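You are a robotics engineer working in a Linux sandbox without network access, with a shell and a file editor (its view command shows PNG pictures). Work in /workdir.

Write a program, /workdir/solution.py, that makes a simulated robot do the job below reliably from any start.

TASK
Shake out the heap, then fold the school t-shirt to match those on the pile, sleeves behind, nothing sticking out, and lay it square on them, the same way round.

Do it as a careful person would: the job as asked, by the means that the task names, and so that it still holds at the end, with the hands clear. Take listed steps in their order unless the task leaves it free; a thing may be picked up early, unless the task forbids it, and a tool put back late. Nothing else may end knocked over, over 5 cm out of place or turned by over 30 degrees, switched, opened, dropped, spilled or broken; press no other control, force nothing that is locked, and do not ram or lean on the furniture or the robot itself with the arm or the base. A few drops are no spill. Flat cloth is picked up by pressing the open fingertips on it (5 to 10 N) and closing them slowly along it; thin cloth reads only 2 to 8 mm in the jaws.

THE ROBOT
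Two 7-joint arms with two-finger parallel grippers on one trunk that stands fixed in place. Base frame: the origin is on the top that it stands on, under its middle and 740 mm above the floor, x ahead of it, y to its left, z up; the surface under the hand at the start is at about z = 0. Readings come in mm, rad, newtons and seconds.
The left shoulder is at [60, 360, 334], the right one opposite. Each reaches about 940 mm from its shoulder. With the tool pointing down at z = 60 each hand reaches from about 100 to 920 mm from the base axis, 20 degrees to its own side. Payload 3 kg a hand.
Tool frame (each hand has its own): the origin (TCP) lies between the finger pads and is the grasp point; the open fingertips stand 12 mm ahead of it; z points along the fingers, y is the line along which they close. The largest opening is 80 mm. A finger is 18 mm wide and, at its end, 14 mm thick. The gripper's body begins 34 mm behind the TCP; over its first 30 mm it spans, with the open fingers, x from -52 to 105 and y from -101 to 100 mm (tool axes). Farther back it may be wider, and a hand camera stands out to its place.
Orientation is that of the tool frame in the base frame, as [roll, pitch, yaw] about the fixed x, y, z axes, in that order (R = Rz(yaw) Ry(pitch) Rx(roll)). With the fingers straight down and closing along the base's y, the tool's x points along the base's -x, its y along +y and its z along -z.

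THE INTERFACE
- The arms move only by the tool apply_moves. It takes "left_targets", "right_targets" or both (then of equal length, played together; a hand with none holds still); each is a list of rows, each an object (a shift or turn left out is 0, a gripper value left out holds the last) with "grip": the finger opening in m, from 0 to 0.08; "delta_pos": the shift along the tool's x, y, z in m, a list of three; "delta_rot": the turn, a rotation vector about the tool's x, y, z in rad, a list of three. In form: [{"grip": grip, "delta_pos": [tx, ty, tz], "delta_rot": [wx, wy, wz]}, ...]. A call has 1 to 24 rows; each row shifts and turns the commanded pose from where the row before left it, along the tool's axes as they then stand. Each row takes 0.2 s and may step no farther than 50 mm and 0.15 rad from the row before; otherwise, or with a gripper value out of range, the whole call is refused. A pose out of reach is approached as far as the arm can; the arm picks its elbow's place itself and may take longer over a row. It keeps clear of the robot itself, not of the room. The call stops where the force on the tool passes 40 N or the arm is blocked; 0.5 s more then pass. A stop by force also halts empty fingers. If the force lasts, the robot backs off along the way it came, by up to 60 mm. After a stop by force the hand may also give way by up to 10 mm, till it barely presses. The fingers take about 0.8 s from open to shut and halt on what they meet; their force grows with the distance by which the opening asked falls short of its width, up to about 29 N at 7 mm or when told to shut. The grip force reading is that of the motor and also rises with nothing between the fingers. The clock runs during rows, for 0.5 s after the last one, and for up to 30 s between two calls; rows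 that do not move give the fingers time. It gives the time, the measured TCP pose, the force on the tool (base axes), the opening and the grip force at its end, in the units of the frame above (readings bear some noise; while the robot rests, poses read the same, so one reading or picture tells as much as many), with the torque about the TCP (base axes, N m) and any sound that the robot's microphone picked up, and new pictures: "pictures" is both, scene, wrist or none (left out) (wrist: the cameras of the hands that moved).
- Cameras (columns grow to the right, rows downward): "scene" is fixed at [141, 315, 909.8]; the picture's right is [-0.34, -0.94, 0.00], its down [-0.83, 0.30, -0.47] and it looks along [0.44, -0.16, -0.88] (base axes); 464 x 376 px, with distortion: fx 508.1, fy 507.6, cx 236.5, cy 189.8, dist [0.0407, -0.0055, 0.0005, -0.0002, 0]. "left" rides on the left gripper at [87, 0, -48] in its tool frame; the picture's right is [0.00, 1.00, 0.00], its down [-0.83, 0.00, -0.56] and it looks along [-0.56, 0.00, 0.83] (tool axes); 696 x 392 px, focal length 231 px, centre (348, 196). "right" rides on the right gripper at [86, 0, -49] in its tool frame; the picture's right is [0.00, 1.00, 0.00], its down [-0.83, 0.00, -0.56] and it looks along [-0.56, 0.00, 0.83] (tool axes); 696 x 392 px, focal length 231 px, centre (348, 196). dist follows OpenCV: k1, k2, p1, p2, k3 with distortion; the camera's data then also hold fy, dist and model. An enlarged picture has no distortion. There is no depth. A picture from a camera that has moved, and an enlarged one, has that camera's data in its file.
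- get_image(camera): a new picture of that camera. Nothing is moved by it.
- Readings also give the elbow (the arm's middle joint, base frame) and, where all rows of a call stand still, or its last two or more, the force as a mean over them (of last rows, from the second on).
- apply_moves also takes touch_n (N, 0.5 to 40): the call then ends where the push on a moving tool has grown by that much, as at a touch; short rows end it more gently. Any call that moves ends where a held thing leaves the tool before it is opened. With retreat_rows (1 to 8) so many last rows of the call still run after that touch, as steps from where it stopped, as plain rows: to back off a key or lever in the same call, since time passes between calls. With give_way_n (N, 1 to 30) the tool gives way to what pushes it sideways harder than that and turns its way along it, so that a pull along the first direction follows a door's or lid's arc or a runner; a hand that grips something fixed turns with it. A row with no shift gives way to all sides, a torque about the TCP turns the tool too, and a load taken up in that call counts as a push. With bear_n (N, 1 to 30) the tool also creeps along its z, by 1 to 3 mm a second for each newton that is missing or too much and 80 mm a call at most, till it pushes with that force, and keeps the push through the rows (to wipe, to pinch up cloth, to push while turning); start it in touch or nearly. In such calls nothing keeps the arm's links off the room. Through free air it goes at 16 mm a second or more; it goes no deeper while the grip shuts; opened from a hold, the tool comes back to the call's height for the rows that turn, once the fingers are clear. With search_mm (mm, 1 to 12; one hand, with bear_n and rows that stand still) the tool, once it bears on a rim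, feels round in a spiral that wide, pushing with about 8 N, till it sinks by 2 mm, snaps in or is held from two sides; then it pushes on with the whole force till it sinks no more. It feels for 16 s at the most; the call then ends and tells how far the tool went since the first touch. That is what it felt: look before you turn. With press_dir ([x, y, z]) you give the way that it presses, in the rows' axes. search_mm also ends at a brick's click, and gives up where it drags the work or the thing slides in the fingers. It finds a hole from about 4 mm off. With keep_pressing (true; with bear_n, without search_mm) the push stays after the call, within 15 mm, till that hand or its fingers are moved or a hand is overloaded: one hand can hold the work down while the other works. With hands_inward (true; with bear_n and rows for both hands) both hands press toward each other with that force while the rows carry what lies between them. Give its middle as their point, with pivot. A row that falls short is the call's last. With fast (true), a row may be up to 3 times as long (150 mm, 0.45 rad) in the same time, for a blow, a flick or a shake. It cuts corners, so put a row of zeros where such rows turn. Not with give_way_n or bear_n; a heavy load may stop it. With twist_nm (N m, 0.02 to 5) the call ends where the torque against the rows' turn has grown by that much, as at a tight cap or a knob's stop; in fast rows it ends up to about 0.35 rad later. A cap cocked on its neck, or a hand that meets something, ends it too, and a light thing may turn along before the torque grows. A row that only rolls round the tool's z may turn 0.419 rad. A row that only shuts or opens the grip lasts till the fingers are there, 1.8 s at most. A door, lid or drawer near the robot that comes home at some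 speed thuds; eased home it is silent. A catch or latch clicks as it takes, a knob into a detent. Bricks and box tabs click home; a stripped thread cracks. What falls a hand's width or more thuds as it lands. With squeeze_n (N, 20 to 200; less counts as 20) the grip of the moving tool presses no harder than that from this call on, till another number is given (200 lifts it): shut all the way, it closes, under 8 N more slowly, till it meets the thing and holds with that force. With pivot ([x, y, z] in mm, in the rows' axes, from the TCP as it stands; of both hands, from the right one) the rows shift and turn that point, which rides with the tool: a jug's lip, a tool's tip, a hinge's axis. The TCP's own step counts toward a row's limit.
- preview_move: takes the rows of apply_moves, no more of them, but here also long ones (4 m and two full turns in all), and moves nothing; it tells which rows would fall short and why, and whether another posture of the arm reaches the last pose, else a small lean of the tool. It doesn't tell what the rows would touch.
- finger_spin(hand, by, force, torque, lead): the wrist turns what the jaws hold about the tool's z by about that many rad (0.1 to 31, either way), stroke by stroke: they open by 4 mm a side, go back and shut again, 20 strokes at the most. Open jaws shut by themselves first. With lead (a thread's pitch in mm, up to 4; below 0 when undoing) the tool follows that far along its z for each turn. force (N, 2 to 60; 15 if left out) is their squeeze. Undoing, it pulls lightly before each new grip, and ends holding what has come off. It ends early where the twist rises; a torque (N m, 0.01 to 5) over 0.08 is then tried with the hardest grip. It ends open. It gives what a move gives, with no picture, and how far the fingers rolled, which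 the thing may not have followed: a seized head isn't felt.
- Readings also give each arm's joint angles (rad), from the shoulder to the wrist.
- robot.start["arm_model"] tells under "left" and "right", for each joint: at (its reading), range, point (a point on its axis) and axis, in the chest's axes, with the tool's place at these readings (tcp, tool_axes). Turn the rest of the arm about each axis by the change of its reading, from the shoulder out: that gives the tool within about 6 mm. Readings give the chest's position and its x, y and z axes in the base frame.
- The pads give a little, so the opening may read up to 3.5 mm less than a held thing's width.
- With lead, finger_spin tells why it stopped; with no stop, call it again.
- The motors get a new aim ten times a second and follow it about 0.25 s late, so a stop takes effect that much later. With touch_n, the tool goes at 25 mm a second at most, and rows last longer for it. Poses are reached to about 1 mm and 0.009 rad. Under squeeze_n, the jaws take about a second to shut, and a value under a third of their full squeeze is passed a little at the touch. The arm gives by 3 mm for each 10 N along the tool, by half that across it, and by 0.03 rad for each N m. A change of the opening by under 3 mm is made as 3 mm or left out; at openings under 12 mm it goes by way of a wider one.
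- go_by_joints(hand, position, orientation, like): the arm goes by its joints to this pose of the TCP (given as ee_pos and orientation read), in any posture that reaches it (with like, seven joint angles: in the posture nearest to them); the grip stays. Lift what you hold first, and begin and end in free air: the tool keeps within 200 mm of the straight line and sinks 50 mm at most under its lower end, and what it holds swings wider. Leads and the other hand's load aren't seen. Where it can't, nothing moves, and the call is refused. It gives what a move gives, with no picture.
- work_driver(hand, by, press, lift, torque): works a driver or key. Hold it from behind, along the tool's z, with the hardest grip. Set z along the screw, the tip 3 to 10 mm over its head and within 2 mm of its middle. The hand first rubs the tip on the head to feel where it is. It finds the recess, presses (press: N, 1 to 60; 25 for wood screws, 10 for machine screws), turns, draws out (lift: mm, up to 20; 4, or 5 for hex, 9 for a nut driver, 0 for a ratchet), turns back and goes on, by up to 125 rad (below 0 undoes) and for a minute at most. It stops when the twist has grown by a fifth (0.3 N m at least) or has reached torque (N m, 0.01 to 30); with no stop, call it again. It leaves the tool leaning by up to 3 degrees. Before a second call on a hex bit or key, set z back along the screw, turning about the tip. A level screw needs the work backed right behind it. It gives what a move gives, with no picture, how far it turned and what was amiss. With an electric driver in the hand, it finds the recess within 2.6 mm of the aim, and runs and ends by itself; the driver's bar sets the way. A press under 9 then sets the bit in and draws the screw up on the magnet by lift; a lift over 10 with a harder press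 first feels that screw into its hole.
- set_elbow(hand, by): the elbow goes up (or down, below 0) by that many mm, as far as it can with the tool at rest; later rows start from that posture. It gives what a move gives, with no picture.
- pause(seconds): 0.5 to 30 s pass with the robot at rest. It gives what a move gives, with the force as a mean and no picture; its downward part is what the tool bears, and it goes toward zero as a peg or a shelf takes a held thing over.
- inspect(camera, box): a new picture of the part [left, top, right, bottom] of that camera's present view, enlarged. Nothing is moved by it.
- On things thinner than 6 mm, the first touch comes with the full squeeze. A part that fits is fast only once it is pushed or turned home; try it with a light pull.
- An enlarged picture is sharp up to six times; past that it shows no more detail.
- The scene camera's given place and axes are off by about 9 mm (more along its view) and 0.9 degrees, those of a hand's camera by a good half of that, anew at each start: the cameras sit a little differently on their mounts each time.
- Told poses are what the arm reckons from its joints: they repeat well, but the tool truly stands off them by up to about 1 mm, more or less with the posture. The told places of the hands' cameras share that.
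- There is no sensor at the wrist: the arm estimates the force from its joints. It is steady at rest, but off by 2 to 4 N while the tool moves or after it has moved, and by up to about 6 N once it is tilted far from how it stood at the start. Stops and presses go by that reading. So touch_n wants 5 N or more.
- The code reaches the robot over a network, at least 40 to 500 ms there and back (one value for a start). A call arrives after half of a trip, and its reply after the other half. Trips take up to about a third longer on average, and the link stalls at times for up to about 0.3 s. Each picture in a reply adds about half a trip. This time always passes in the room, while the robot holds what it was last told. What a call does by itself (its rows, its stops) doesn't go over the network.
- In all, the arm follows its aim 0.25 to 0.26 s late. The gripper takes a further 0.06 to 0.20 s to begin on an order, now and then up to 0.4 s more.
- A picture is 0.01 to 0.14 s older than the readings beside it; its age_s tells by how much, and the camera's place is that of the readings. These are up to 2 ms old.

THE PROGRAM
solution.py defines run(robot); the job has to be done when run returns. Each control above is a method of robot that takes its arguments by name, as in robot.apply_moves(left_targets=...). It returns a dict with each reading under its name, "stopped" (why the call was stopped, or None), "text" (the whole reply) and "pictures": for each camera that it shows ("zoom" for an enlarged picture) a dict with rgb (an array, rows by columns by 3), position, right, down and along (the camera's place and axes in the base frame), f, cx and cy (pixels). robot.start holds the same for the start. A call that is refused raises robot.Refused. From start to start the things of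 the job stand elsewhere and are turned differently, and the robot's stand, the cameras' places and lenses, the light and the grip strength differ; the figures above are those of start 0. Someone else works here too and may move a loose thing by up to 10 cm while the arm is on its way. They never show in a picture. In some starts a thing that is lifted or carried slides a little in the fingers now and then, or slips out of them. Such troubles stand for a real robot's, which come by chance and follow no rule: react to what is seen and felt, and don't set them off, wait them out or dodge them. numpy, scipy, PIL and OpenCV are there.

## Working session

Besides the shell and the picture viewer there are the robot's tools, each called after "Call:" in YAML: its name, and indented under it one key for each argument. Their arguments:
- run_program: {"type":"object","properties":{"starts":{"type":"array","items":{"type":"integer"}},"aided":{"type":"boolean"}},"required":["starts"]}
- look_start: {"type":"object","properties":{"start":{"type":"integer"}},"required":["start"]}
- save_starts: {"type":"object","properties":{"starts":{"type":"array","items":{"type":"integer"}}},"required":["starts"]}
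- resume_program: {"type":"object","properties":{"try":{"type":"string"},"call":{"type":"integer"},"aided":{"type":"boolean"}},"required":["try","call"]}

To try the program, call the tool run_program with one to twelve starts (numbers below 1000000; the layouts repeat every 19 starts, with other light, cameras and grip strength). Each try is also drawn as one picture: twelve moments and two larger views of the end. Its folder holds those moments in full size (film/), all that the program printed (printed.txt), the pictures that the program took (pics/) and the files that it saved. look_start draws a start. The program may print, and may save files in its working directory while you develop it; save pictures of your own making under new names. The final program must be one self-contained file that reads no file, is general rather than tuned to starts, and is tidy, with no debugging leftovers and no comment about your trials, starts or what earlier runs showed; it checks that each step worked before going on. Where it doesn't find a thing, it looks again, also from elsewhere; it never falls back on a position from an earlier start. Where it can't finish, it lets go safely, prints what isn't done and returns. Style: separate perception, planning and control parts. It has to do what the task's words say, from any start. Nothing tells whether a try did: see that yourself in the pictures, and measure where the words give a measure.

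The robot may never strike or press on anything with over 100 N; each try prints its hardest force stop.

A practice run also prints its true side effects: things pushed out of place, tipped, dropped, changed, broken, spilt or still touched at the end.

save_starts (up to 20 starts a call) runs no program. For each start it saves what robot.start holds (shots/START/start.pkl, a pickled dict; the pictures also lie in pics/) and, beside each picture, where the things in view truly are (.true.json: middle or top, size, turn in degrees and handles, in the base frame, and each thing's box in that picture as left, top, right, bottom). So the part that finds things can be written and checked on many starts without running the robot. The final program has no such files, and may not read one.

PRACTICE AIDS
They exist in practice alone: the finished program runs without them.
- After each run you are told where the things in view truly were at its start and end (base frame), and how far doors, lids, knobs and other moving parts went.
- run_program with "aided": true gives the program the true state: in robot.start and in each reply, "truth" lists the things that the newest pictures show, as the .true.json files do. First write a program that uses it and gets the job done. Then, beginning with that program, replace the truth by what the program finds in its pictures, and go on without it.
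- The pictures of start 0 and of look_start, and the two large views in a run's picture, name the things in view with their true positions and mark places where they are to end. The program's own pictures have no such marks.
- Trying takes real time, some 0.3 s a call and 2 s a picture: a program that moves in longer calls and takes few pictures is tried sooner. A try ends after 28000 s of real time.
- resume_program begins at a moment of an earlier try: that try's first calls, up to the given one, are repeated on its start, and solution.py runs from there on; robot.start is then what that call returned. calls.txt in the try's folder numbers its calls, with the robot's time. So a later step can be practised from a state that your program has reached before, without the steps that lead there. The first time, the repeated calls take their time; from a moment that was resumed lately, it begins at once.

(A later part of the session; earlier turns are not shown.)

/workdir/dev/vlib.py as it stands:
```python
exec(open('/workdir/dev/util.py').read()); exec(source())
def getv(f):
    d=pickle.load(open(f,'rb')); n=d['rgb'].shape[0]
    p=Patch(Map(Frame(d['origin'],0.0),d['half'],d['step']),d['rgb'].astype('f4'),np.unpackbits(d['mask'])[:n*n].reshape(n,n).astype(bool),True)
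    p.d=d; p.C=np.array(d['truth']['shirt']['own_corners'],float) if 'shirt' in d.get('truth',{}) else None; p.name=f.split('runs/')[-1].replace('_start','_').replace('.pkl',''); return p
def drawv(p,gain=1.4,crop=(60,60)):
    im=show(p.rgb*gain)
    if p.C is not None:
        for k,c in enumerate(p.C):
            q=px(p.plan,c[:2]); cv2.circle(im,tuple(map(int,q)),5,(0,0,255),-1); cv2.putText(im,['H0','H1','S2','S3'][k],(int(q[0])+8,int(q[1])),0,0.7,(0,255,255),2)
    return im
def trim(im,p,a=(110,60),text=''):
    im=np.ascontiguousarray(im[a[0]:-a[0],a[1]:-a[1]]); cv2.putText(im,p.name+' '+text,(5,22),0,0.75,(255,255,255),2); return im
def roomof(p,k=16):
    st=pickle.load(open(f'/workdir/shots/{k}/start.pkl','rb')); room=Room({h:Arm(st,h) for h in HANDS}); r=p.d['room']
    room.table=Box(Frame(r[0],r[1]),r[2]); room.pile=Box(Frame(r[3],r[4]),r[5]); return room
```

Call:
run_program:
  starts: [0,2,3,4,5,6,7,8,9,10,12,13]
  aided: true

```text
start 0: the program ran to its end; ended at 188 s after 81 calls; force stops 0; side effects: none; picture: runs/038_start0/film.png
truly, at the start (base frame, mm): blue school t-shirt middle [548.0, 330.0, 32.0], its own corners (two of the hem, then the upper outer ends) [[473.0, 358.0, 1.0], [543.0, 336.0, 1.0], [553.0, 220.0, 1.0], [528.0, 423.0, 1.0]], the middle of its top edge [615.0, 276.0, 5.0], 21% lying open; dial middle [800.0, -140.0, 208.0], turned to 0.0 degrees (shut 0.0, open 355.0); kitchen timer middle [800.0, -140.0, 177.0], turned 0.0 degrees; empty can middle [970.0, -100.0, 219.0], turned 0.0 degrees
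truly, at the end (base frame, mm): blue school t-shirt middle [351.0, 21.0, 10.0], its own corners (two of the hem, then the upper outer ends) [[442.0, 180.0, 9.0], [411.0, -77.0, 2.0], [356.0, -121.0, 1.0], [363.0, 190.0, 1.0]], the middle of its top edge [472.0, 12.0, 2.0], 49% lying open; dial middle [800.0, -140.0, 208.0], turned to 0.0 degrees (shut 0.0, open 355.0)
truly, parts that move: dial turns from 0 (shut) to 355 (open) degrees: 0 at the start, 0 to 0 on the way, 0 at the end; gadget drawer slides from 0 (shut) to 390 (open) mm: 0 at the start, 0 to 0 on the way, 0 at the end

start 2: the program ran to its end; ended at 223 s after 109 calls; force stops 0; side effects: none; picture: runs/038_start2/film.png
truly, at the start (base frame, mm): blue school t-shirt middle [411.0, 501.0, 32.0], its own corners (two of the hem, then the upper outer ends) [[340.0, 465.0, 1.0], [403.0, 501.0, 1.0], [496.0, 430.0, 1.0], [330.0, 549.0, 1.0]], the middle of its top edge [497.0, 514.0, 5.0], 20% lying open; dial middle [750.0, 10.0, 208.0], turned to 0.0 degrees (shut 0.0, open 355.0); kitchen timer middle [750.0, 10.0, 177.0], turned 0.0 degrees; empty can middle [920.0, 50.0, 219.0], turned 0.0 degrees; kitchen scale middle [780.0, -250.0, 169.0], turned 0.0 degrees; kitchen scale tare button middle [835.0, -336.0, 179.0], slid to -0.0 (shut 0.0, open 2.0); gadget drawer middle [910.0, -95.0, -4.0], slid to 0.0 (shut 0.0, open 390.0)
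truly, at the end (base frame, mm): blue school t-shirt middle [454.0, 12.0, 7.0], its own corners (two of the hem, then the upper outer ends) [[246.0, 181.0, 2.0], [259.0, -126.0, 11.0], [581.0, -167.0, 8.0], [542.0, 231.0, 18.0]], the middle of its top edge [479.0, -17.0, 12.0], 69% lying open; kitchen scale middle [780.0, -250.0, 169.0], turned 0.0 degrees; kitchen timer middle [750.0, 10.0, 177.0], turned 0.0 degrees; folded school t-shirt middle [316.0, -311.0, 39.0], turned -103.0 degrees; folded school t-shirt middle [314.0, -310.0, 18.0], turned -106.0 degrees; laundry board middle [313.0, -307.0, 4.0], turned -104.0 degrees; gadget drawer middle [910.0, -95.0, -4.0], slid to 0.0 (shut 0.0, open 390.0); empty can middle [920.0, 50.0, 219.0], turned 0.0 degrees
truly, parts that move: dial turns from 0 (shut) to 355 (open) degrees: 0 at the start, 0 to 0 on the way, 0 at the end; kitchen scale tare button slides from 0 (shut) to 2 (open) mm: -0 at the start, -0 to -0 on the way, -0 at the end; gadget drawer slides from 0 (shut) to 390 (open) mm: 0 at the start, 0 to 0 on the way, 0 at the end; tub drawer slides from 0 (shut) to 390 (open) mm: 0 at the start, 0 to 0 on the way, 0 at the end

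start 3: the program ran to its end; ended at 191 s after 95 calls; force stops 0; side effects: none; picture: runs/038_start3/film.png
truly, at the start (base frame, mm): blue school t-shirt middle [470.0, 476.0, 32.0], its own corners (two of the hem, then the upper outer ends) [[391.0, 471.0, 1.0], [463.0, 480.0, 1.0], [521.0, 379.0, 1.0], [414.0, 552.0, 1.0]], the middle of its top edge [554.0, 455.0, 5.0], 21% lying open; dial middle [750.0, 10.0, 208.0], turned to 0.0 degrees (shut 0.0, open 355.0); kitchen timer middle [750.0, 10.0, 177.0], turned 0.0 degrees; empty can middle [920.0, 50.0, 219.0], turned 0.0 degrees
truly, at the end (base frame, mm): blue school t-shirt middle [385.0, 33.0, 5.0], its own corners (two of the hem, then the upper outer ends) [[607.0, -126.0, 9.0], [612.0, 174.0, 12.0], [288.0, 171.0, 1.0], [297.0, -118.0, 11.0]], the middle of its top edge [193.0, 35.0, 2.0], 89% lying open; dial middle [750.0, 10.0, 208.0], turned to 0.0 degrees (shut 0.0, open 355.0); kitchen timer middle [750.0, 10.0, 177.0], turned 0.0 degrees
truly, parts that move: dial turns from 0 (shut) to 355 (open) degrees: 0 at the start, 0 to 0 on the way, 0 at the end; gadget drawer slides from 0 (shut) to 390 (open) mm: 0 at the start, 0 to 0 on the way, 0 at the end; tub drawer slides from 0 (shut) to 390 (open) mm: 0 at the start, 0 to 0 on the way, 0 at the end

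start 4: the program ran to its end; ended at 245 s after 121 calls; force stops 0; side effects: none; picture: runs/038_start4/film.png
truly, at the start (base frame, mm): blue school t-shirt middle [471.0, 475.0, 32.0], its own corners (two of the hem, then the upper outer ends) [[393.0, 460.0, 1.0], [464.0, 478.0, 1.0], [534.0, 385.0, 1.0], [406.0, 544.0, 1.0]], the middle of its top edge [557.0, 465.0, 5.0], 21% lying open; dial middle [750.0, 10.0, 208.0], turned to 0.0 degrees (shut 0.0, open 355.0); kitchen timer middle [750.0, 10.0, 177.0], turned 0.0 degrees; empty can middle [920.0, 50.0, 219.0], turned 0.0 degrees; kitchen scale middle [780.0, -250.0, 169.0], turned 0.0 degrees
truly, at the end (base frame, mm): blue school t-shirt middle [370.0, 22.0, 4.0], its own corners (two of the hem, then the upper outer ends) [[589.0, -130.0, 12.0], [595.0, 175.0, 2.0], [258.0, 254.0, 8.0], [306.0, -99.0, 20.0]], the middle of its top edge [177.0, 19.0, 2.0], 92% lying open; dial middle [750.0, 10.0, 208.0], turned to 0.0 degrees (shut 0.0, open 355.0); kitchen timer middle [750.0, 10.0, 177.0], turned 0.0 degrees
truly, parts that move: dial turns from 0 (shut) to 355 (open) degrees: 0 at the start, 0 to 0 on the way, 0 at the end; kitchen scale tare button slides from 0 (shut) to 2 (open) mm: -0 at the start, -0 to -0 on the way, -0 at the end; gadget drawer slides from 0 (shut) to 390 (open) mm: 0 at the start, 0 to 0 on the way, 0 at the end; tub drawer slides from 0 (shut) to 390 (open) mm: 0 at the start, 0 to 0 on the way, 0 at the end

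start 5: the program ran to its end; ended at 132 s after 60 calls; force stops 0; side effects: none; picture: runs/038_start5/film.png
truly, at the start (base frame, mm): blue school t-shirt middle [471.0, 402.0, 32.0], its own corners (two of the hem, then the upper outer ends) [[399.0, 368.0, 1.0], [463.0, 402.0, 1.0], [553.0, 328.0, 1.0], [391.0, 453.0, 1.0]], the middle of its top edge [557.0, 412.0, 5.0], 20% lying open; dial middle [800.0, -90.0, 208.0], turned to 0.0 degrees (shut 0.0, open 355.0); kitchen timer middle [800.0, -90.0, 177.0], turned 0.0 degrees; empty can middle [970.0, -50.0, 219.0], turned 0.0 degrees
truly, at the end (base frame, mm): blue school t-shirt middle [436.0, 18.0, 10.0], its own corners (two of the hem, then the upper outer ends) [[322.0, -14.0, 1.0], [211.0, 117.0, 2.0], [496.0, 177.0, 10.0], [527.0, -164.0, 1.0]], the middle of its top edge [526.0, 42.0, 13.0], 67% lying open
truly, parts that move: dial turns from 0 (shut) to 355 (open) degrees: 0 at the start, 0 to 0 on the way, 0 at the end; gadget drawer slides from 0 (shut) to 390 (open) mm: 0 at the start, 0 to 0 on the way, 0 at the end

start 6: the program ran to its end; ended at 128 s after 61 calls; force stops 0; side effects: none; picture: runs/038_start6/film.png
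truly, at the start (base frame, mm): blue school t-shirt middle [551.0, 421.0, 32.0], its own corners (two of the hem, then the upper outer ends) [[474.0, 437.0, 1.0], [546.0, 426.0, 1.0], [574.0, 313.0, 1.0], [518.0, 509.0, 1.0]], the middle of its top edge [627.0, 378.0, 5.0], 21% lying open; dial middle [800.0, -90.0, 208.0], turned to 0.0 degrees (shut 0.0, open 355.0); kitchen timer middle [800.0, -90.0, 177.0], turned 0.0 degrees
truly, at the end (base frame, mm): blue school t-shirt middle [475.0, 21.0, 7.0], its own corners (two of the hem, then the upper outer ends) [[257.0, -142.0, 5.0], [278.0, 138.0, 2.0], [569.0, 187.0, 1.0], [545.0, -19.0, 7.0]], the middle of its top edge [658.0, 31.0, 2.0], 79% lying open; dial middle [800.0, -90.0, 208.0], turned to 0.0 degrees (shut 0.0, open 355.0)
truly, parts that move: dial turns from 0 (shut) to 355 (open) degrees: 0 at the start, 0 to 0 on the way, 0 at the end; kitchen scale tare button slides from 0 (shut) to 2 (open) mm: -0 at the start, -0 to -0 on the way, -0 at the end; gadget drawer slides from 0 (shut) to 390 (open) mm: 0 at the start, 0 to 0 on the way, 0 at the end; tub drawer slides from 0 (shut) to 390 (open) mm: 0 at the start, 0 to 0 on the way, 0 at the end

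start 7: the program ran to its end; ended at 166 s after 85 calls; force stops 0; side effects: none; picture: runs/038_start7/film.png
truly, at the start (base frame, mm): blue school t-shirt middle [474.0, 452.0, 32.0], its own corners (two of the hem, then the upper outer ends) [[396.0, 439.0, 1.0], [467.0, 455.0, 1.0], [533.0, 358.0, 1.0], [412.0, 523.0, 1.0]], the middle of its top edge [560.0, 437.0, 5.0], 20% lying open; dial middle [750.0, -40.0, 208.0], turned to 0.0 degrees (shut 0.0, open 355.0); kitchen timer middle [750.0, -40.0, 177.0], turned 0.0 degrees; empty can middle [920.0, 0.0, 219.0], turned 0.0 degrees
truly, at the end (base frame, mm): blue school t-shirt middle [416.0, 27.0, 8.0], its own corners (two of the hem, then the upper outer ends) [[552.0, -93.0, 19.0], [564.0, 152.0, 16.0], [349.0, 166.0, 1.0], [324.0, -98.0, 23.0]], the middle of its top edge [234.0, 26.0, 2.0], 70% lying open; dial middle [750.0, -40.0, 208.0], turned to 0.0 degrees (shut 0.0, open 355.0); kitchen timer middle [750.0, -40.0, 177.0], turned 0.0 degrees
truly, parts that move: dial turns from 0 (shut) to 355 (open) degrees: 0 at the start, 0 to 0 on the way, 0 at the end; kitchen scale tare button slides from 0 (shut) to 2 (open) mm: -0 at the start, -0 to -0 on the way, -0 at the end; gadget drawer slides from 0 (shut) to 390 (open) mm: 0 at the start, 0 to 0 on the way, 0 at the end; tub drawer slides from 0 (shut) to 390 (open) mm: 0 at the start, 0 to 0 on the way, 0 at the end

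start 8: the program ran to its end; ended at 141 s after 75 calls; force stops 0; side effects: none; picture: runs/038_start8/film.png
truly, at the start (base frame, mm): blue school t-shirt middle [502.0, 271.0, 32.0], its own corners (two of the hem, then the upper outer ends) [[423.0, 277.0, 1.0], [496.0, 275.0, 1.0], [538.0, 166.0, 1.0], [459.0, 354.0, 1.0]], the middle of its top edge [582.0, 237.0, 5.0], 21% lying open; dial middle [750.0, -190.0, 208.0], turned to 0.0 degrees (shut 0.0, open 355.0); kitchen timer middle [750.0, -190.0, 177.0], turned 0.0 degrees; empty can middle [920.0, -150.0, 219.0], turned 0.0 degrees
truly, at the end (base frame, mm): blue school t-shirt middle [331.0, 13.0, 9.0], its own corners (two of the hem, then the upper outer ends) [[567.0, 65.0, 2.0], [439.0, -88.0, 2.0], [306.0, -137.0, 1.0], [281.0, 195.0, 1.0]], the middle of its top edge [171.0, 22.0, 2.0], 70% lying open
truly, parts that move: dial turns from 0 (shut) to 355 (open) degrees: 0 at the start, 0 to 0 on the way, 0 at the end; gadget drawer slides from 0 (shut) to 390 (open) mm: 0 at the start, 0 to 0 on the way, 0 at the end; tub drawer slides from 0 (shut) to 390 (open) mm: 0 at the start, 0 to 0 on the way, 0 at the end

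start 9: the program ran to its end; ended at 258 s after 115 calls; force stops 0; side effects: none; picture: runs/038_start9/film.png
truly, at the start (base frame, mm): blue school t-shirt middle [543.0, 378.0, 32.0], its own corners (two of the hem, then the upper outer ends) [[465.0, 365.0, 1.0], [536.0, 381.0, 1.0], [603.0, 286.0, 1.0], [480.0, 449.0, 1.0]], the middle of its top edge [629.0, 365.0, 5.0], 21% lying open; dial middle [800.0, -90.0, 208.0], turned to 0.0 degrees (shut 0.0, open 355.0); kitchen timer middle [800.0, -90.0, 177.0], turned 0.0 degrees; empty can middle [970.0, -50.0, 219.0], turned 0.0 degrees
truly, at the end (base frame, mm): blue school t-shirt middle [418.0, 42.0, 4.0], its own corners (two of the hem, then the upper outer ends) [[657.0, 182.0, 4.0], [624.0, -127.0, 12.0], [314.0, -158.0, 9.0], [328.0, 287.0, 8.0]], the middle of its top edge [219.0, 58.0, 2.0], 96% lying open; dial middle [800.0, -90.0, 208.0], turned to 0.0 degrees (shut 0.0, open 355.0); kitchen timer middle [800.0, -90.0, 177.0], turned 0.0 degrees
truly, parts that move: dial turns from 0 (shut) to 355 (open) degrees: 0 at the start, 0 to 0 on the way, 0 at the end; gadget drawer slides from 0 (shut) to 390 (open) mm: 0 at the start, 0 to 0 on the way, 0 at the end; tub drawer slides from 0 (shut) to 390 (open) mm: 0 at the start, 0 to 0 on the way, 0 at the end

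start 10: the program ran to its end; ended at 135 s after 60 calls; force stops 0; side effects: none; picture: runs/038_start10/film.png
truly, at the start (base frame, mm): blue school t-shirt middle [490.0, 439.0, 32.0], its own corners (two of the hem, then the upper outer ends) [[414.0, 462.0, 1.0], [485.0, 444.0, 1.0], [502.0, 329.0, 1.0], [465.0, 530.0, 1.0]], the middle of its top edge [561.0, 388.0, 5.0], 21% lying open; dial middle [800.0, -40.0, 208.0], turned to 0.0 degrees (shut 0.0, open 355.0); kitchen timer middle [800.0, -40.0, 177.0], turned 0.0 degrees
truly, at the end (base frame, mm): blue school t-shirt middle [441.0, 18.0, 9.0], its own corners (two of the hem, then the upper outer ends) [[359.0, -70.0, 2.0], [205.0, 103.0, 8.0], [481.0, 200.0, 14.0], [531.0, -120.0, 10.0]], the middle of its top edge [525.0, 33.0, 12.0], 65% lying open
truly, parts that move: dial turns from 0 (shut) to 355 (open) degrees: 0 at the start, 0 to 0 on the way, 0 at the end; gadget drawer slides from 0 (shut) to 390 (open) mm: 0 at the start, 0 to 0 on the way, 0 at the end

start 12: the program ran to its end; ended at 206 s after 107 calls; force stops 0; side effects: none; picture: runs/038_start12/film.png
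truly, at the start (base frame, mm): blue school t-shirt middle [495.0, 309.0, 32.0], its own corners (two of the hem, then the upper outer ends) [[416.0, 304.0, 1.0], [488.0, 313.0, 1.0], [545.0, 211.0, 1.0], [439.0, 386.0, 1.0]], the middle of its top edge [579.0, 288.0, 5.0], 20% lying open; dial middle [750.0, -190.0, 208.0], turned to 0.0 degrees (shut 0.0, open 355.0)
truly, at the end (base frame, mm): blue school t-shirt middle [365.0, 20.0, 4.0], its own corners (two of the hem, then the upper outer ends) [[592.0, 180.0, 3.0], [593.0, -117.0, 13.0], [270.0, -132.0, 1.0], [279.0, 191.0, 1.0]], the middle of its top edge [166.0, 14.0, 2.0], 93% lying open
truly, parts that move: dial turns from 0 (shut) to 355 (open) degrees: 0 at the start, 0 to 0 on the way, 0 at the end; gadget drawer slides from 0 (shut) to 390 (open) mm: 0 at the start, 0 to 0 on the way, 0 at the end; tub drawer slides from 0 (shut) to 390 (open) mm: 0 at the start, 0 to 0 on the way, 0 at the end

start 13: the program ran to its end; ended at 184 s after 94 calls; force stops 0; side effects: none; picture: runs/038_start13/film.png
truly, at the start (base frame, mm): blue school t-shirt middle [479.0, 456.0, 32.0], its own corners (two of the hem, then the upper outer ends) [[400.0, 466.0, 1.0], [473.0, 461.0, 1.0], [510.0, 351.0, 1.0], [438.0, 542.0, 1.0]], the middle of its top edge [557.0, 419.0, 5.0], 20% lying open; dial middle [750.0, -40.0, 208.0], turned to 0.0 degrees (shut 0.0, open 355.0); kitchen timer middle [750.0, -40.0, 177.0], turned 0.0 degrees; empty can middle [920.0, 0.0, 219.0], turned 0.0 degrees; kitchen scale middle [780.0, -300.0, 169.0], turned 0.0 degrees
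truly, at the end (base frame, mm): blue school t-shirt middle [469.0, -10.0, 8.0], its own corners (two of the hem, then the upper outer ends) [[556.0, 245.0, 13.0], [360.0, 33.0, 13.0], [557.0, -240.0, 6.0], [295.0, 85.0, 7.0]], the middle of its top edge [399.0, -148.0, 4.0], 54% lying open; kitchen timer middle [750.0, -40.0, 177.0], turned 0.0 degrees; dial middle [750.0, -40.0, 208.0], turned to 0.0 degrees (shut 0.0, open 355.0); folded school t-shirt middle [300.0, -346.0, 39.0], turned -105.0 degrees; folded school t-shirt middle [298.0, -344.0, 18.0], turned -107.0 degrees; laundry board middle [298.0, -343.0, 4.0], turned -106.0 degrees; gadget drawer middle [910.0, -145.0, -4.0], slid to 0.0 (shut 0.0, open 390.0); empty can middle [920.0, 0.0, 219.0], turned 0.0 degrees
truly, parts that move: dial turns from 0 (shut) to 355 (open) degrees: 0 at the start, 0 to 0 on the way, 0 at the end; gadget drawer slides from 0 (shut) to 390 (open) mm: 0 at the start, 0 to 0 on the way, 0 at the end; tub drawer slides from 0 (shut) to 390 (open) mm: 0 at the start, 0 to 0 on the way, 0 at the end
```

```bash
cd /workdir; ls runs | tail -14; grep -E "VARIANT|MOUNT|FLAP|HANG|TROUBLE|SHIRT|Traceback" runs/038_start*/log.txt | sed 's/runs\/038_//' | cut -c1-220
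```

```text
037_start8
037_start9
038_start0
038_start10
038_start12
038_start13
038_start2
038_start3
038_start4
038_start5
038_start6
038_start7
038_start8
038_start9
start0/log.txt:VARIANT 3
start0/log.txt:MOUNT [-3.3 -1.1 -8.   4.2 -2.9 -0.6]
start0/log.txt:   SHIRT hem [280.1  -1.4] -3.12 w 309 L 315 face 0 flat False neck 0 sleeves [-299.1  255.2] [-299.2 -237.5]
start0/log.txt:FLAP 1 197.85 314.5178580377911
start0/log.txt:HANG flap1 Frame(origin=array([270.,  30.]), angle=3.141592653589793) 224.63294925361032 True
start10/log.txt:VARIANT 6
start10/log.txt:MOUNT [-4.7  8.1  1.1  2.1 -0.5 -3.4]
start10/log.txt:   SHIRT hem [301.9  -0.2] -3.12 w 314 L 303 face 0 flat False neck 0 sleeves [-283.4  220.7] [-278.2 -244.7]
start10/log.txt:FLAP 3 188.85 302.6562731627654
start10/log.txt:HANG flap3 Frame(origin=array([580.,  30.]), angle=0.0) 215.17630264044746 True
start12/log.txt:VARIANT 9
start12/log.txt:MOUNT [-10.1   5.9  -5.    3.6   0.2   1.1]
start12/log.txt:   SHIRT hem [287.2   8.3] 3.13 w 310 L 297 face 0 flat False neck 0 sleeves [-287.6  249.1] [-273.1 -240.7]
start12/log.txt:FLAP 4 186.1 296.69589076499335
start12/log.txt:HANG flap4 Frame(origin=array([215.,  30.]), angle=3.141592653589793) 178.17919173354642 True
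start12/log.txt:   SHIRT hem [616.4  57.2] 0.09 w 308 L 434 face -1 flat False neck 2 sleeves [-325.1  155. ] [-375.  -154.4]
start12/log.txt:HANG sh135 Frame(origin=array([215.,  30.]), angle=3.141592653589793) 250.60502168908747 True
start12/log.txt:   SHIRT hem [586.9  51. ] 0.05 w 313 L 433 face -1 flat False neck -10 sleeves [-320.8  163.9] [-357.6 -188.8]
start12/log.txt:HANG hem Frame(origin=array([585.,  30.]), angle=0.0) 268.29749816486043 True
start12/log.txt:   SHIRT hem [594.   30.5] 0.02 w 313 L 435 face -1 flat True neck -7 sleeves [-336.2  187. ] [-360.7 -193.4]
start12/log.txt:HANG sh135 Frame(origin=array([265.,  60.]), angle=3.141592653589793) 250.05330096110777 False
start12/log.txt:   SHIRT hem [593.8  30.9] 0.02 w 313 L 436 face -1 flat True neck -6 sleeves [-335.8  187.5] [-359.5 -194. ]
start13/log.txt:VARIANT 1
start13/log.txt:MOUNT [-2.8  9.8 -2.7  2.  -1.6 -1.8]
start13/log.txt:   SHIRT hem [225.   3.] -3.11 w 319 L 351 face 1 flat False neck 0 sleeves [-332.9  232.5] [-343.8 -210.2]
start13/log.txt:   SHIRT hem [ 402.  -148.3] -1.57 w 298 L 363 face 0 flat False neck 0 sleeves [-354.2  184.4] [-315.  -151.5]
start13/log.txt:Traceback (most recent call last):
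start2/log.txt:VARIANT 5
start2/log.txt:MOUNT [-12.   -1.2  -7.2   3.3   2.8  -2.7]
start2/log.txt:Traceback (most recent call last):
start3/log.txt:VARIANT 0
start3/log.txt:MOUNT [ -9.    6.2 -10.3   3.2   4.8   0.1]
start3/log.txt:   SHIRT hem [267.2   7.9] 3.12 w 315 L 323 face 0 flat False neck 0 sleeves [-311.6  209.3] [-289.6 -236.8]
start3/log.txt:FLAP 0 216.85 322.81802754209906
start3/log.txt:HANG flap0 Frame(origin=array([585.,  30.]), angle=0.0) 224.63294925361038 True
start3/log.txt:TROUBLE stopped in row 1 (left hand): the arm was blocked (arm near the other arm); the commanded pose is now the measured one
start3/log.txt:   SHIRT hem [289.4   5.9] 3.11 w 312 L 314 face 0 flat False neck 0 sleeves [-310.2  204.7] [-288.3 -232.4]
start3/log.txt:HANG hem Frame(origin=array([585.,  30.]), angle=0.0) 267.20192488528596 True
start3/log.txt:   SHIRT hem [607.7  38.5] -0.01 w 309 L 397 face 1 flat True neck 6 sleeves [-324.7  193.1] [-307.6 -217.5]
start3/log.txt:HANG hem Frame(origin=array([585.,  30.]), angle=0.0) 252.0329262739781 True
start3/log.txt:   SHIRT hem [603.   36.5] 0.02 w 306 L 399 face 1 flat True neck 8 sleeves [-322.3  189.5] [-330.  -172.3]
start3/log.txt:HANG sh110 Frame(origin=array([215.,  30.]), angle=3.141592653589793) 199.48177072514807 True
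start3/log.txt:   SHIRT hem [613.1  28.8] -0.02 w 316 L 428 face 1 flat True neck -1 sleeves [-365.6  179.7] [-358.5 -175.3]
start4/log.txt:VARIANT 8
start4/log.txt:MOUNT [-7.5  2.5 -2.6  2.2  1.5  1. ]
start4/log.txt:   SHIRT hem [256.   -0.2] -3.04 w 321 L 354 face 0 flat False neck 0 sleeves [-319.2  219.2] [-348.3 -218.9]
start4/log.txt:   SHIRT hem [292.2  25.2] -3.12 w 322 L 310 face 0 flat False neck 0 sleeves [-304.6  249. ] [-295.  -239.6]
start4/log.txt:FLAP 4 200.1 309.77465182152497
start4/log.txt:HANG flap4 Frame(origin=array([534.8,  30. ]), angle=0.0) 178.1791917335464 True
start4/log.txt:TROUBLE no cloth between the fingers
start4/log.txt:   SHIRT hem [317.7  26.2] -3.14 w 312 L 315 face 0 flat False neck 0 sleeves [-295.2  244.4] [-284.1 -238.1]
start4/log.txt:HANG hem Frame(origin=array([584.8,  30. ]), angle=0.0) 272.8091849980293 True
start4/log.txt:TROUBLE no cloth between the fingers
start4/log.txt:   SHIRT hem [320.7  16.7] -3.11 w 304 L 310 face 0 flat False neck 0 sleeves [-286.   245.5] [-290.4 -238.9]
start4/log.txt:HANG hem Frame(origin=array([584.8,  30. ]), angle=0.0) 237.33929351742458 True
start4/log.txt:   SHIRT hem [587.7  28.3] -0.07 w 298 L 378 face 1 flat True neck -11 sleeves [-273.8  231.5] [-281.4 -221.4]
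start4/log.txt:HANG sh135 Frame(origin=array([214.8,  30. ]), angle=3.141592653589793) 248.19811194348995 True
start4/log.txt:   SHIRT hem [597.9  20. ] -0.01 w 316 L 430 face 1 flat False neck -4 sleeves [-332.9  238.4] [-371.8 -161.7]
start5/log.txt:VARIANT 4
start5/log.txt:MOUNT [-4.4  0.2  3.7  2.2  1.8 -3.7]
start5/log.txt:   SHIRT hem [312.6 -19.7] -3.11 w 315 L 302 face 0 flat False neck 0 sleeves [-266.5  230.5] [-270.4 -250.1]
start5/log.txt:FLAP 2 184.85 301.6143472822555
start5/log.txt:HANG flap2 Frame(origin=array([580.,  30.]), angle=0.0) 215.1763026404475 True
start6/log.txt:VARIANT 2
start6/log.txt:MOUNT [-10.1   5.1  -3.9   6.9   5.8 -11.2]
start6/log.txt:   SHIRT hem [295.9 -13. ] -3.12 w 313 L 311 face 0 flat False neck 0 sleeves [-291.4  227.7] [-288.2 -237.5]
start6/log.txt:FLAP 1 197.85 311.1527655127176
start6/log.txt:HANG flap1 Frame(origin=array([628.,  30.]), angle=0.0) 224.63294925361038 True
start7/log.txt:VARIANT 10
start7/log.txt:MOUNT [-8.1 -0.3  0.  -3.6 -1.9  1.1]
start7/log.txt:   SHIRT hem [282.5 -12.4] -3.11 w 319 L 304 face 0 flat False neck 0 sleeves [-289.5  224.3] [-285.2 -256.2]
start7/log.txt:FLAP 5 221.25 304.00085391731864
start7/log.txt:HANG flap5 Frame(origin=array([584.6,  30. ]), angle=0.0) 261.0867067736743 True
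start7/log.txt:   SHIRT hem [238.2   5.9] -3.01 w 297 L 382 face -1 flat False neck 0 sleeves [-325.1  188.5] [-377.1 -126. ]
start7/log.txt:HANG sh150 Frame(origin=array([549.6,  60. ]), angle=0.0) 286.89819925417265 False
start7/log.txt:   SHIRT hem [238.1   7.6] -3.02 w 298 L 380 face -1 flat False neck 0 sleeves [-320.4  189. ] [-374.4 -129.3]
start7/log.txt:HANG hem Frame(origin=array([584.6,  30. ]), angle=0.0) 234.31510409803283 True
start7/log.txt:   SHIRT hem [604.9  33.9] 0.02 w 295 L 370 face 1 flat False neck -3 sleeves [-273.3  226. ] [-286.8 -185.6]
start7/log.txt:HANG hem Frame(origin=array([584.6,  30. ]), angle=0.0) 223.38943051109638 True
start7/log.txt:   SHIRT hem [ 435.8 -113.8] -1.41 w 342 L 335 face 1 flat False neck 0 sleeves [-241.9  206.6] [-227.5 -181.4]
start8/log.txt:VARIANT 7
start8/log.txt:MOUNT [-16.4   2.1  -7.    5.7  -2.5  -2.8]
start8/log.txt:   SHIRT hem [277.3   7.8] 3.14 w 308 L 302 face 0 flat False neck 0 sleeves [-291.9  239.5] [-291.7 -241.6]
start8/log.txt:FLAP 3 200.85 301.9308361564708
start8/log.txt:HANG flap3 Frame(origin=array([213.2,  30. ]), angle=3.141592653589793) 215.1763026404475 True
start9/log.txt:VARIANT 11
start9/log.txt:MOUNT [-3.5 -3.3  0.5 -2.9 -3.4  2.9]
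start9/log.txt:   SHIRT hem [280.8   2. ] -3.13 w 313 L 320 face -1 flat False neck 0 sleeves [-298.4  247.1] [-304.4 -231.6]
start9/log.txt:FLAP 5 215.25 319.51496101920804
start9/log.txt:HANG flap5 Frame(origin=array([270.,  30.]), angle=3.141592653589793) 261.0867067736743 True
start9/log.txt:   SHIRT hem [527.9  48.3] 0.07 w 297 L 292 face 0 flat False neck 0 sleeves [-221.6  189.1] [-230.5 -201.5]
start9/log.txt:HANG hem Frame(origin=array([640.,  30.]), angle=0.0) 248.37762296272285 True
start9/log.txt:   SHIRT hem [659.3  24.2] -0.00 w 301 L 436 face -1 flat False neck 24 sleeves [-337.2  204.2] [-335.  -183.1]
start9/log.txt:HANG hem Frame(origin=array([640.,  30.]), angle=0.0) 239.48812053984884 True
start9/log.txt:   SHIRT hem [654.2  29.6] 0.01 w 296 L 424 face -1 flat True neck 0 sleeves [-310.3  207.5] [-330.3 -178.9]
start9/log.txt:HANG sh150 Frame(origin=array([270.,  30.]), angle=3.141592653589793) 279.06111745972123 True
start9/log.txt:   SHIRT hem [647.7  23. ] -0.09 w 315 L 436 face -1 flat True neck -3 sleeves [-336.4  238.5] [-330.8 -221.7]
```

```bash
cd /workdir; cat exp/e21.py; wc -l src/*.py; cat dev/trace.py dev/seq.py
```

```text
def to_T(job,toward):
    job.survey(); job.calibrate(); log('MOUNT',job.hands.mounts['right']*[1000,1000,1000,1,1,1])
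    pile=find_packet(job.look_at_pile(45)); job.room.pile=pile.box; job.size=pile.box.size+10
    for k in range(6):
        try:
            p=job.look(); s=find_shirt(p)
            if k and s and 270<s.length<345 and all(s.reach(q,s.length-40)>s.width/2+30 for q in SIDES): return p,s
            sl,ends=find_sleeves(p),farthest_pair(p); pts=sl if sl is not None else ends if norm(ends[0]-ends[1])>435 else None
            plan=k and pts is not None and plan_spread(job.room,[edge_grip(q,inward(p,q)) for q in pts])
            if plan: job.steps.append('spread'); job.spread(*plan)
            else: job.shake_out(p,toward)
        except Trouble as e: log('TROUBLE',e); job.hands.set_down()
def hang_lay(job,grips,toward,name,pinch=None,drop=400):
    # grips: the robot's left first
    room=job.room; rim=room.table.corners()[:,0].max(); width=norm(grips[0].point-grips[1].point)
    for y in (30,0,60):
      for x in (0,15,30,50):
        frame=Frame(np.array([rim-55-drop+x,y]),np.pi) if toward else Frame(np.array([rim-85-x,y]),0.)
        plan=plan_hang(room,grips[::-1] if toward else grips,frame,width,drop)
        if plan: break
      if plan: break
    log('HANG',name,frame,width,bool(plan))
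    if not plan: return False
    action=plan[1]; H=job.hands; job.steps.append(name)
    if pinch: pinch(action)
    else: H.pinch(action)
    H.carry({hand: keys[3:7] for hand, keys in action.items()}); job.hands.robot.get_image(camera='scene')
    job.lay(action,frame); return True
def shoulders(s,lat):
    g=[]
    for side in SIDES:
        o=s.outline[np.abs(s.outline[:,1]-side*lat)<4]; q=o[o[:,0].argmin()]
        g.append(edge_grip(s.hem.world(q),s.hem.angle-side*0.3,depth=24,leeway=0.4))
    return sorted(g,key=lambda g:-g.point[1])
def main(spy):
    V=variant(); job=Job(spy); H=job.hands
    p,s=to_T(job,-1 if V%2 else 1)
    kind=V//2%6; lat=[120,120,120,120,95,140][kind]
    e=np.mean([next(b for b in np.arange(150,300,2.) if s.reach(side,b)>s.width/2+9) for side in SIDES])-(165-lat)*0.47
    log('FLAP',kind,e,s.length)
    inside,opening,press=[(26,40,6.5),(26,40,3),(42,30,5),(42,30,2.5),(20,28,4.5),(32,24,4.5)][kind]
    grips=sorted([edge_grip(s.hem.world([-e,side*lat]),s.hem.angle+np.pi+side*0.3,depth=inside,leeway=0.3,opening=opening,height=TOUCH+2) for side in SIDES],key=lambda g:-g.point[1])
    def attempt(f):
        try: f()
        except Trouble as e: log('TROUBLE',e); H.set_down()
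    attempt(lambda:hang_lay(job,grips,V%2,f'flap{kind}',lambda a:H.pinch(a,press)))
    for k in range(3):
        p=job.look(); s=find_shirt(p)
        if s is None: return
        if s.length<370 or k==1:
            g=sorted(hem_grips(s),key=lambda g:-g.point[1]); attempt(lambda:hang_lay(job,g,V%2==0 and 0,'hem',drop=425))
        else: attempt(lambda:hang_lay(job,shoulders(s,[110,135,150][V//2%3]),k==2 or V%2,f'sh{[110,135,150][V//2%3]}'))
    job.look()
   78 src/a_base.py
  204 src/b_see.py
  142 src/c_read.py
  237 src/d_arm.py
  173 src/e_plan.py
  131 src/f_fold.py
  177 src/g_control.py
  268 src/h_job.py
 1410 total
_run=run
def run(robot):
    spy=Spy(robot) if 'arm_model' in robot.start else resumed(robot); count=[0]
    global print
    def print(*a): builtins.print(*a); log('PRINT',*a)
    def wrap_look(name):
        old=getattr(Job,name)
        def f(self,*a):
            p=old(self,*a); k=count[0]; count[0]+=1
            keep(f'v{k:02d}',p,spy,steps=list(self.steps),kind=name,room=(self.room.table.frame.origin,self.room.table.frame.angle,self.room.table.size,self.room.pile.frame.origin,self.room.pile.frame.angle,self.room.pile.size))
            log(f'LOOK v{k:02d} {name}{a} call {spy.n} t={self.hands.reading["time"]:.0f} after {self.steps[-1:]} area {p.area:.0f}'); shirt(spy)
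            try:
                s=find_shirt(p); q=find_packet(p)
                if s: log(f'   SHIRT hem {s.hem.origin} {s.hem.angle:.2f} w {s.width:.0f} L {s.length:.0f} face {s.face()} flat {s.is_flat()} neck {s.neck():.0f} sleeves {s.sleeve(1)} {s.sleeve(-1)}')
                if q: log(f'   PACKET {q.box.frame.origin} {np.degrees(q.box.frame.angle):.1f} {q.box.size} excess {q.excess:.0f} disc {q.disc} fill {p.area/q.box.size.prod():.2f}',self.size is not None and q.faults(self.size))
            except Exception: log(traceback.format_exc())
            return p
        setattr(Job,name,f)
    wrap_look('look'); wrap_look('look_at_pile')
    def wrap_fn(name,show):
        old=globals()[name]
        def f(*a,**k):
            t=time.time(); r=old(*a,**k); log(f'   {name} {time.time()-t:.1f}s',r and show(r)); return r
        globals()[name]=f
    wrap_fn('folding_place',lambda r:(r.origin,round(r.angle,2))); wrap_fn('plan_flat',lambda r:(r[1].origin,round(r[1].angle,2))); wrap_fn('plan_tow',lambda r:(round(r[0]),list(r[1])))
    wrap_fn('plan_spread',lambda r:(r[1].origin,round(r[1].angle,2))); wrap_fn('find_strip',lambda r:(r.hem.origin,round(r.hem.angle,2),round(r.width),round(r.length),r.reach(1,np.arange(20,400,40)),r.reach(-1,np.arange(20,400,40))))
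    try: (globals().get('main') or _run)(spy)
    except Exception: log(traceback.format_exc())
    log('END')
exec(open('/workdir/dev/vlib.py').read())
cols,scale=int(sys.argv[1]),float(sys.argv[2]); ims=[]
for pat in sys.argv[3:]:
    for f in sorted(glob.glob(f'/workdir/runs/{pat}.pkl')):
        p=getv(f); im=drawv(p,1.35) if p.d.get('kind')=='look' else show(p.rgb*1.35)
        n=im.shape[0]; 
        if n>700: im=im[90:-90,50:-50]
        else: im=im[10:-10]
        im=np.ascontiguousarray(im); cv2.putText(im,p.name[4:]+' '+(p.d['steps'] or [''])[-1],(5,32),0,1.2,(255,255,255),3); ims.append(im)
sheet(ims,cols,scale)
```

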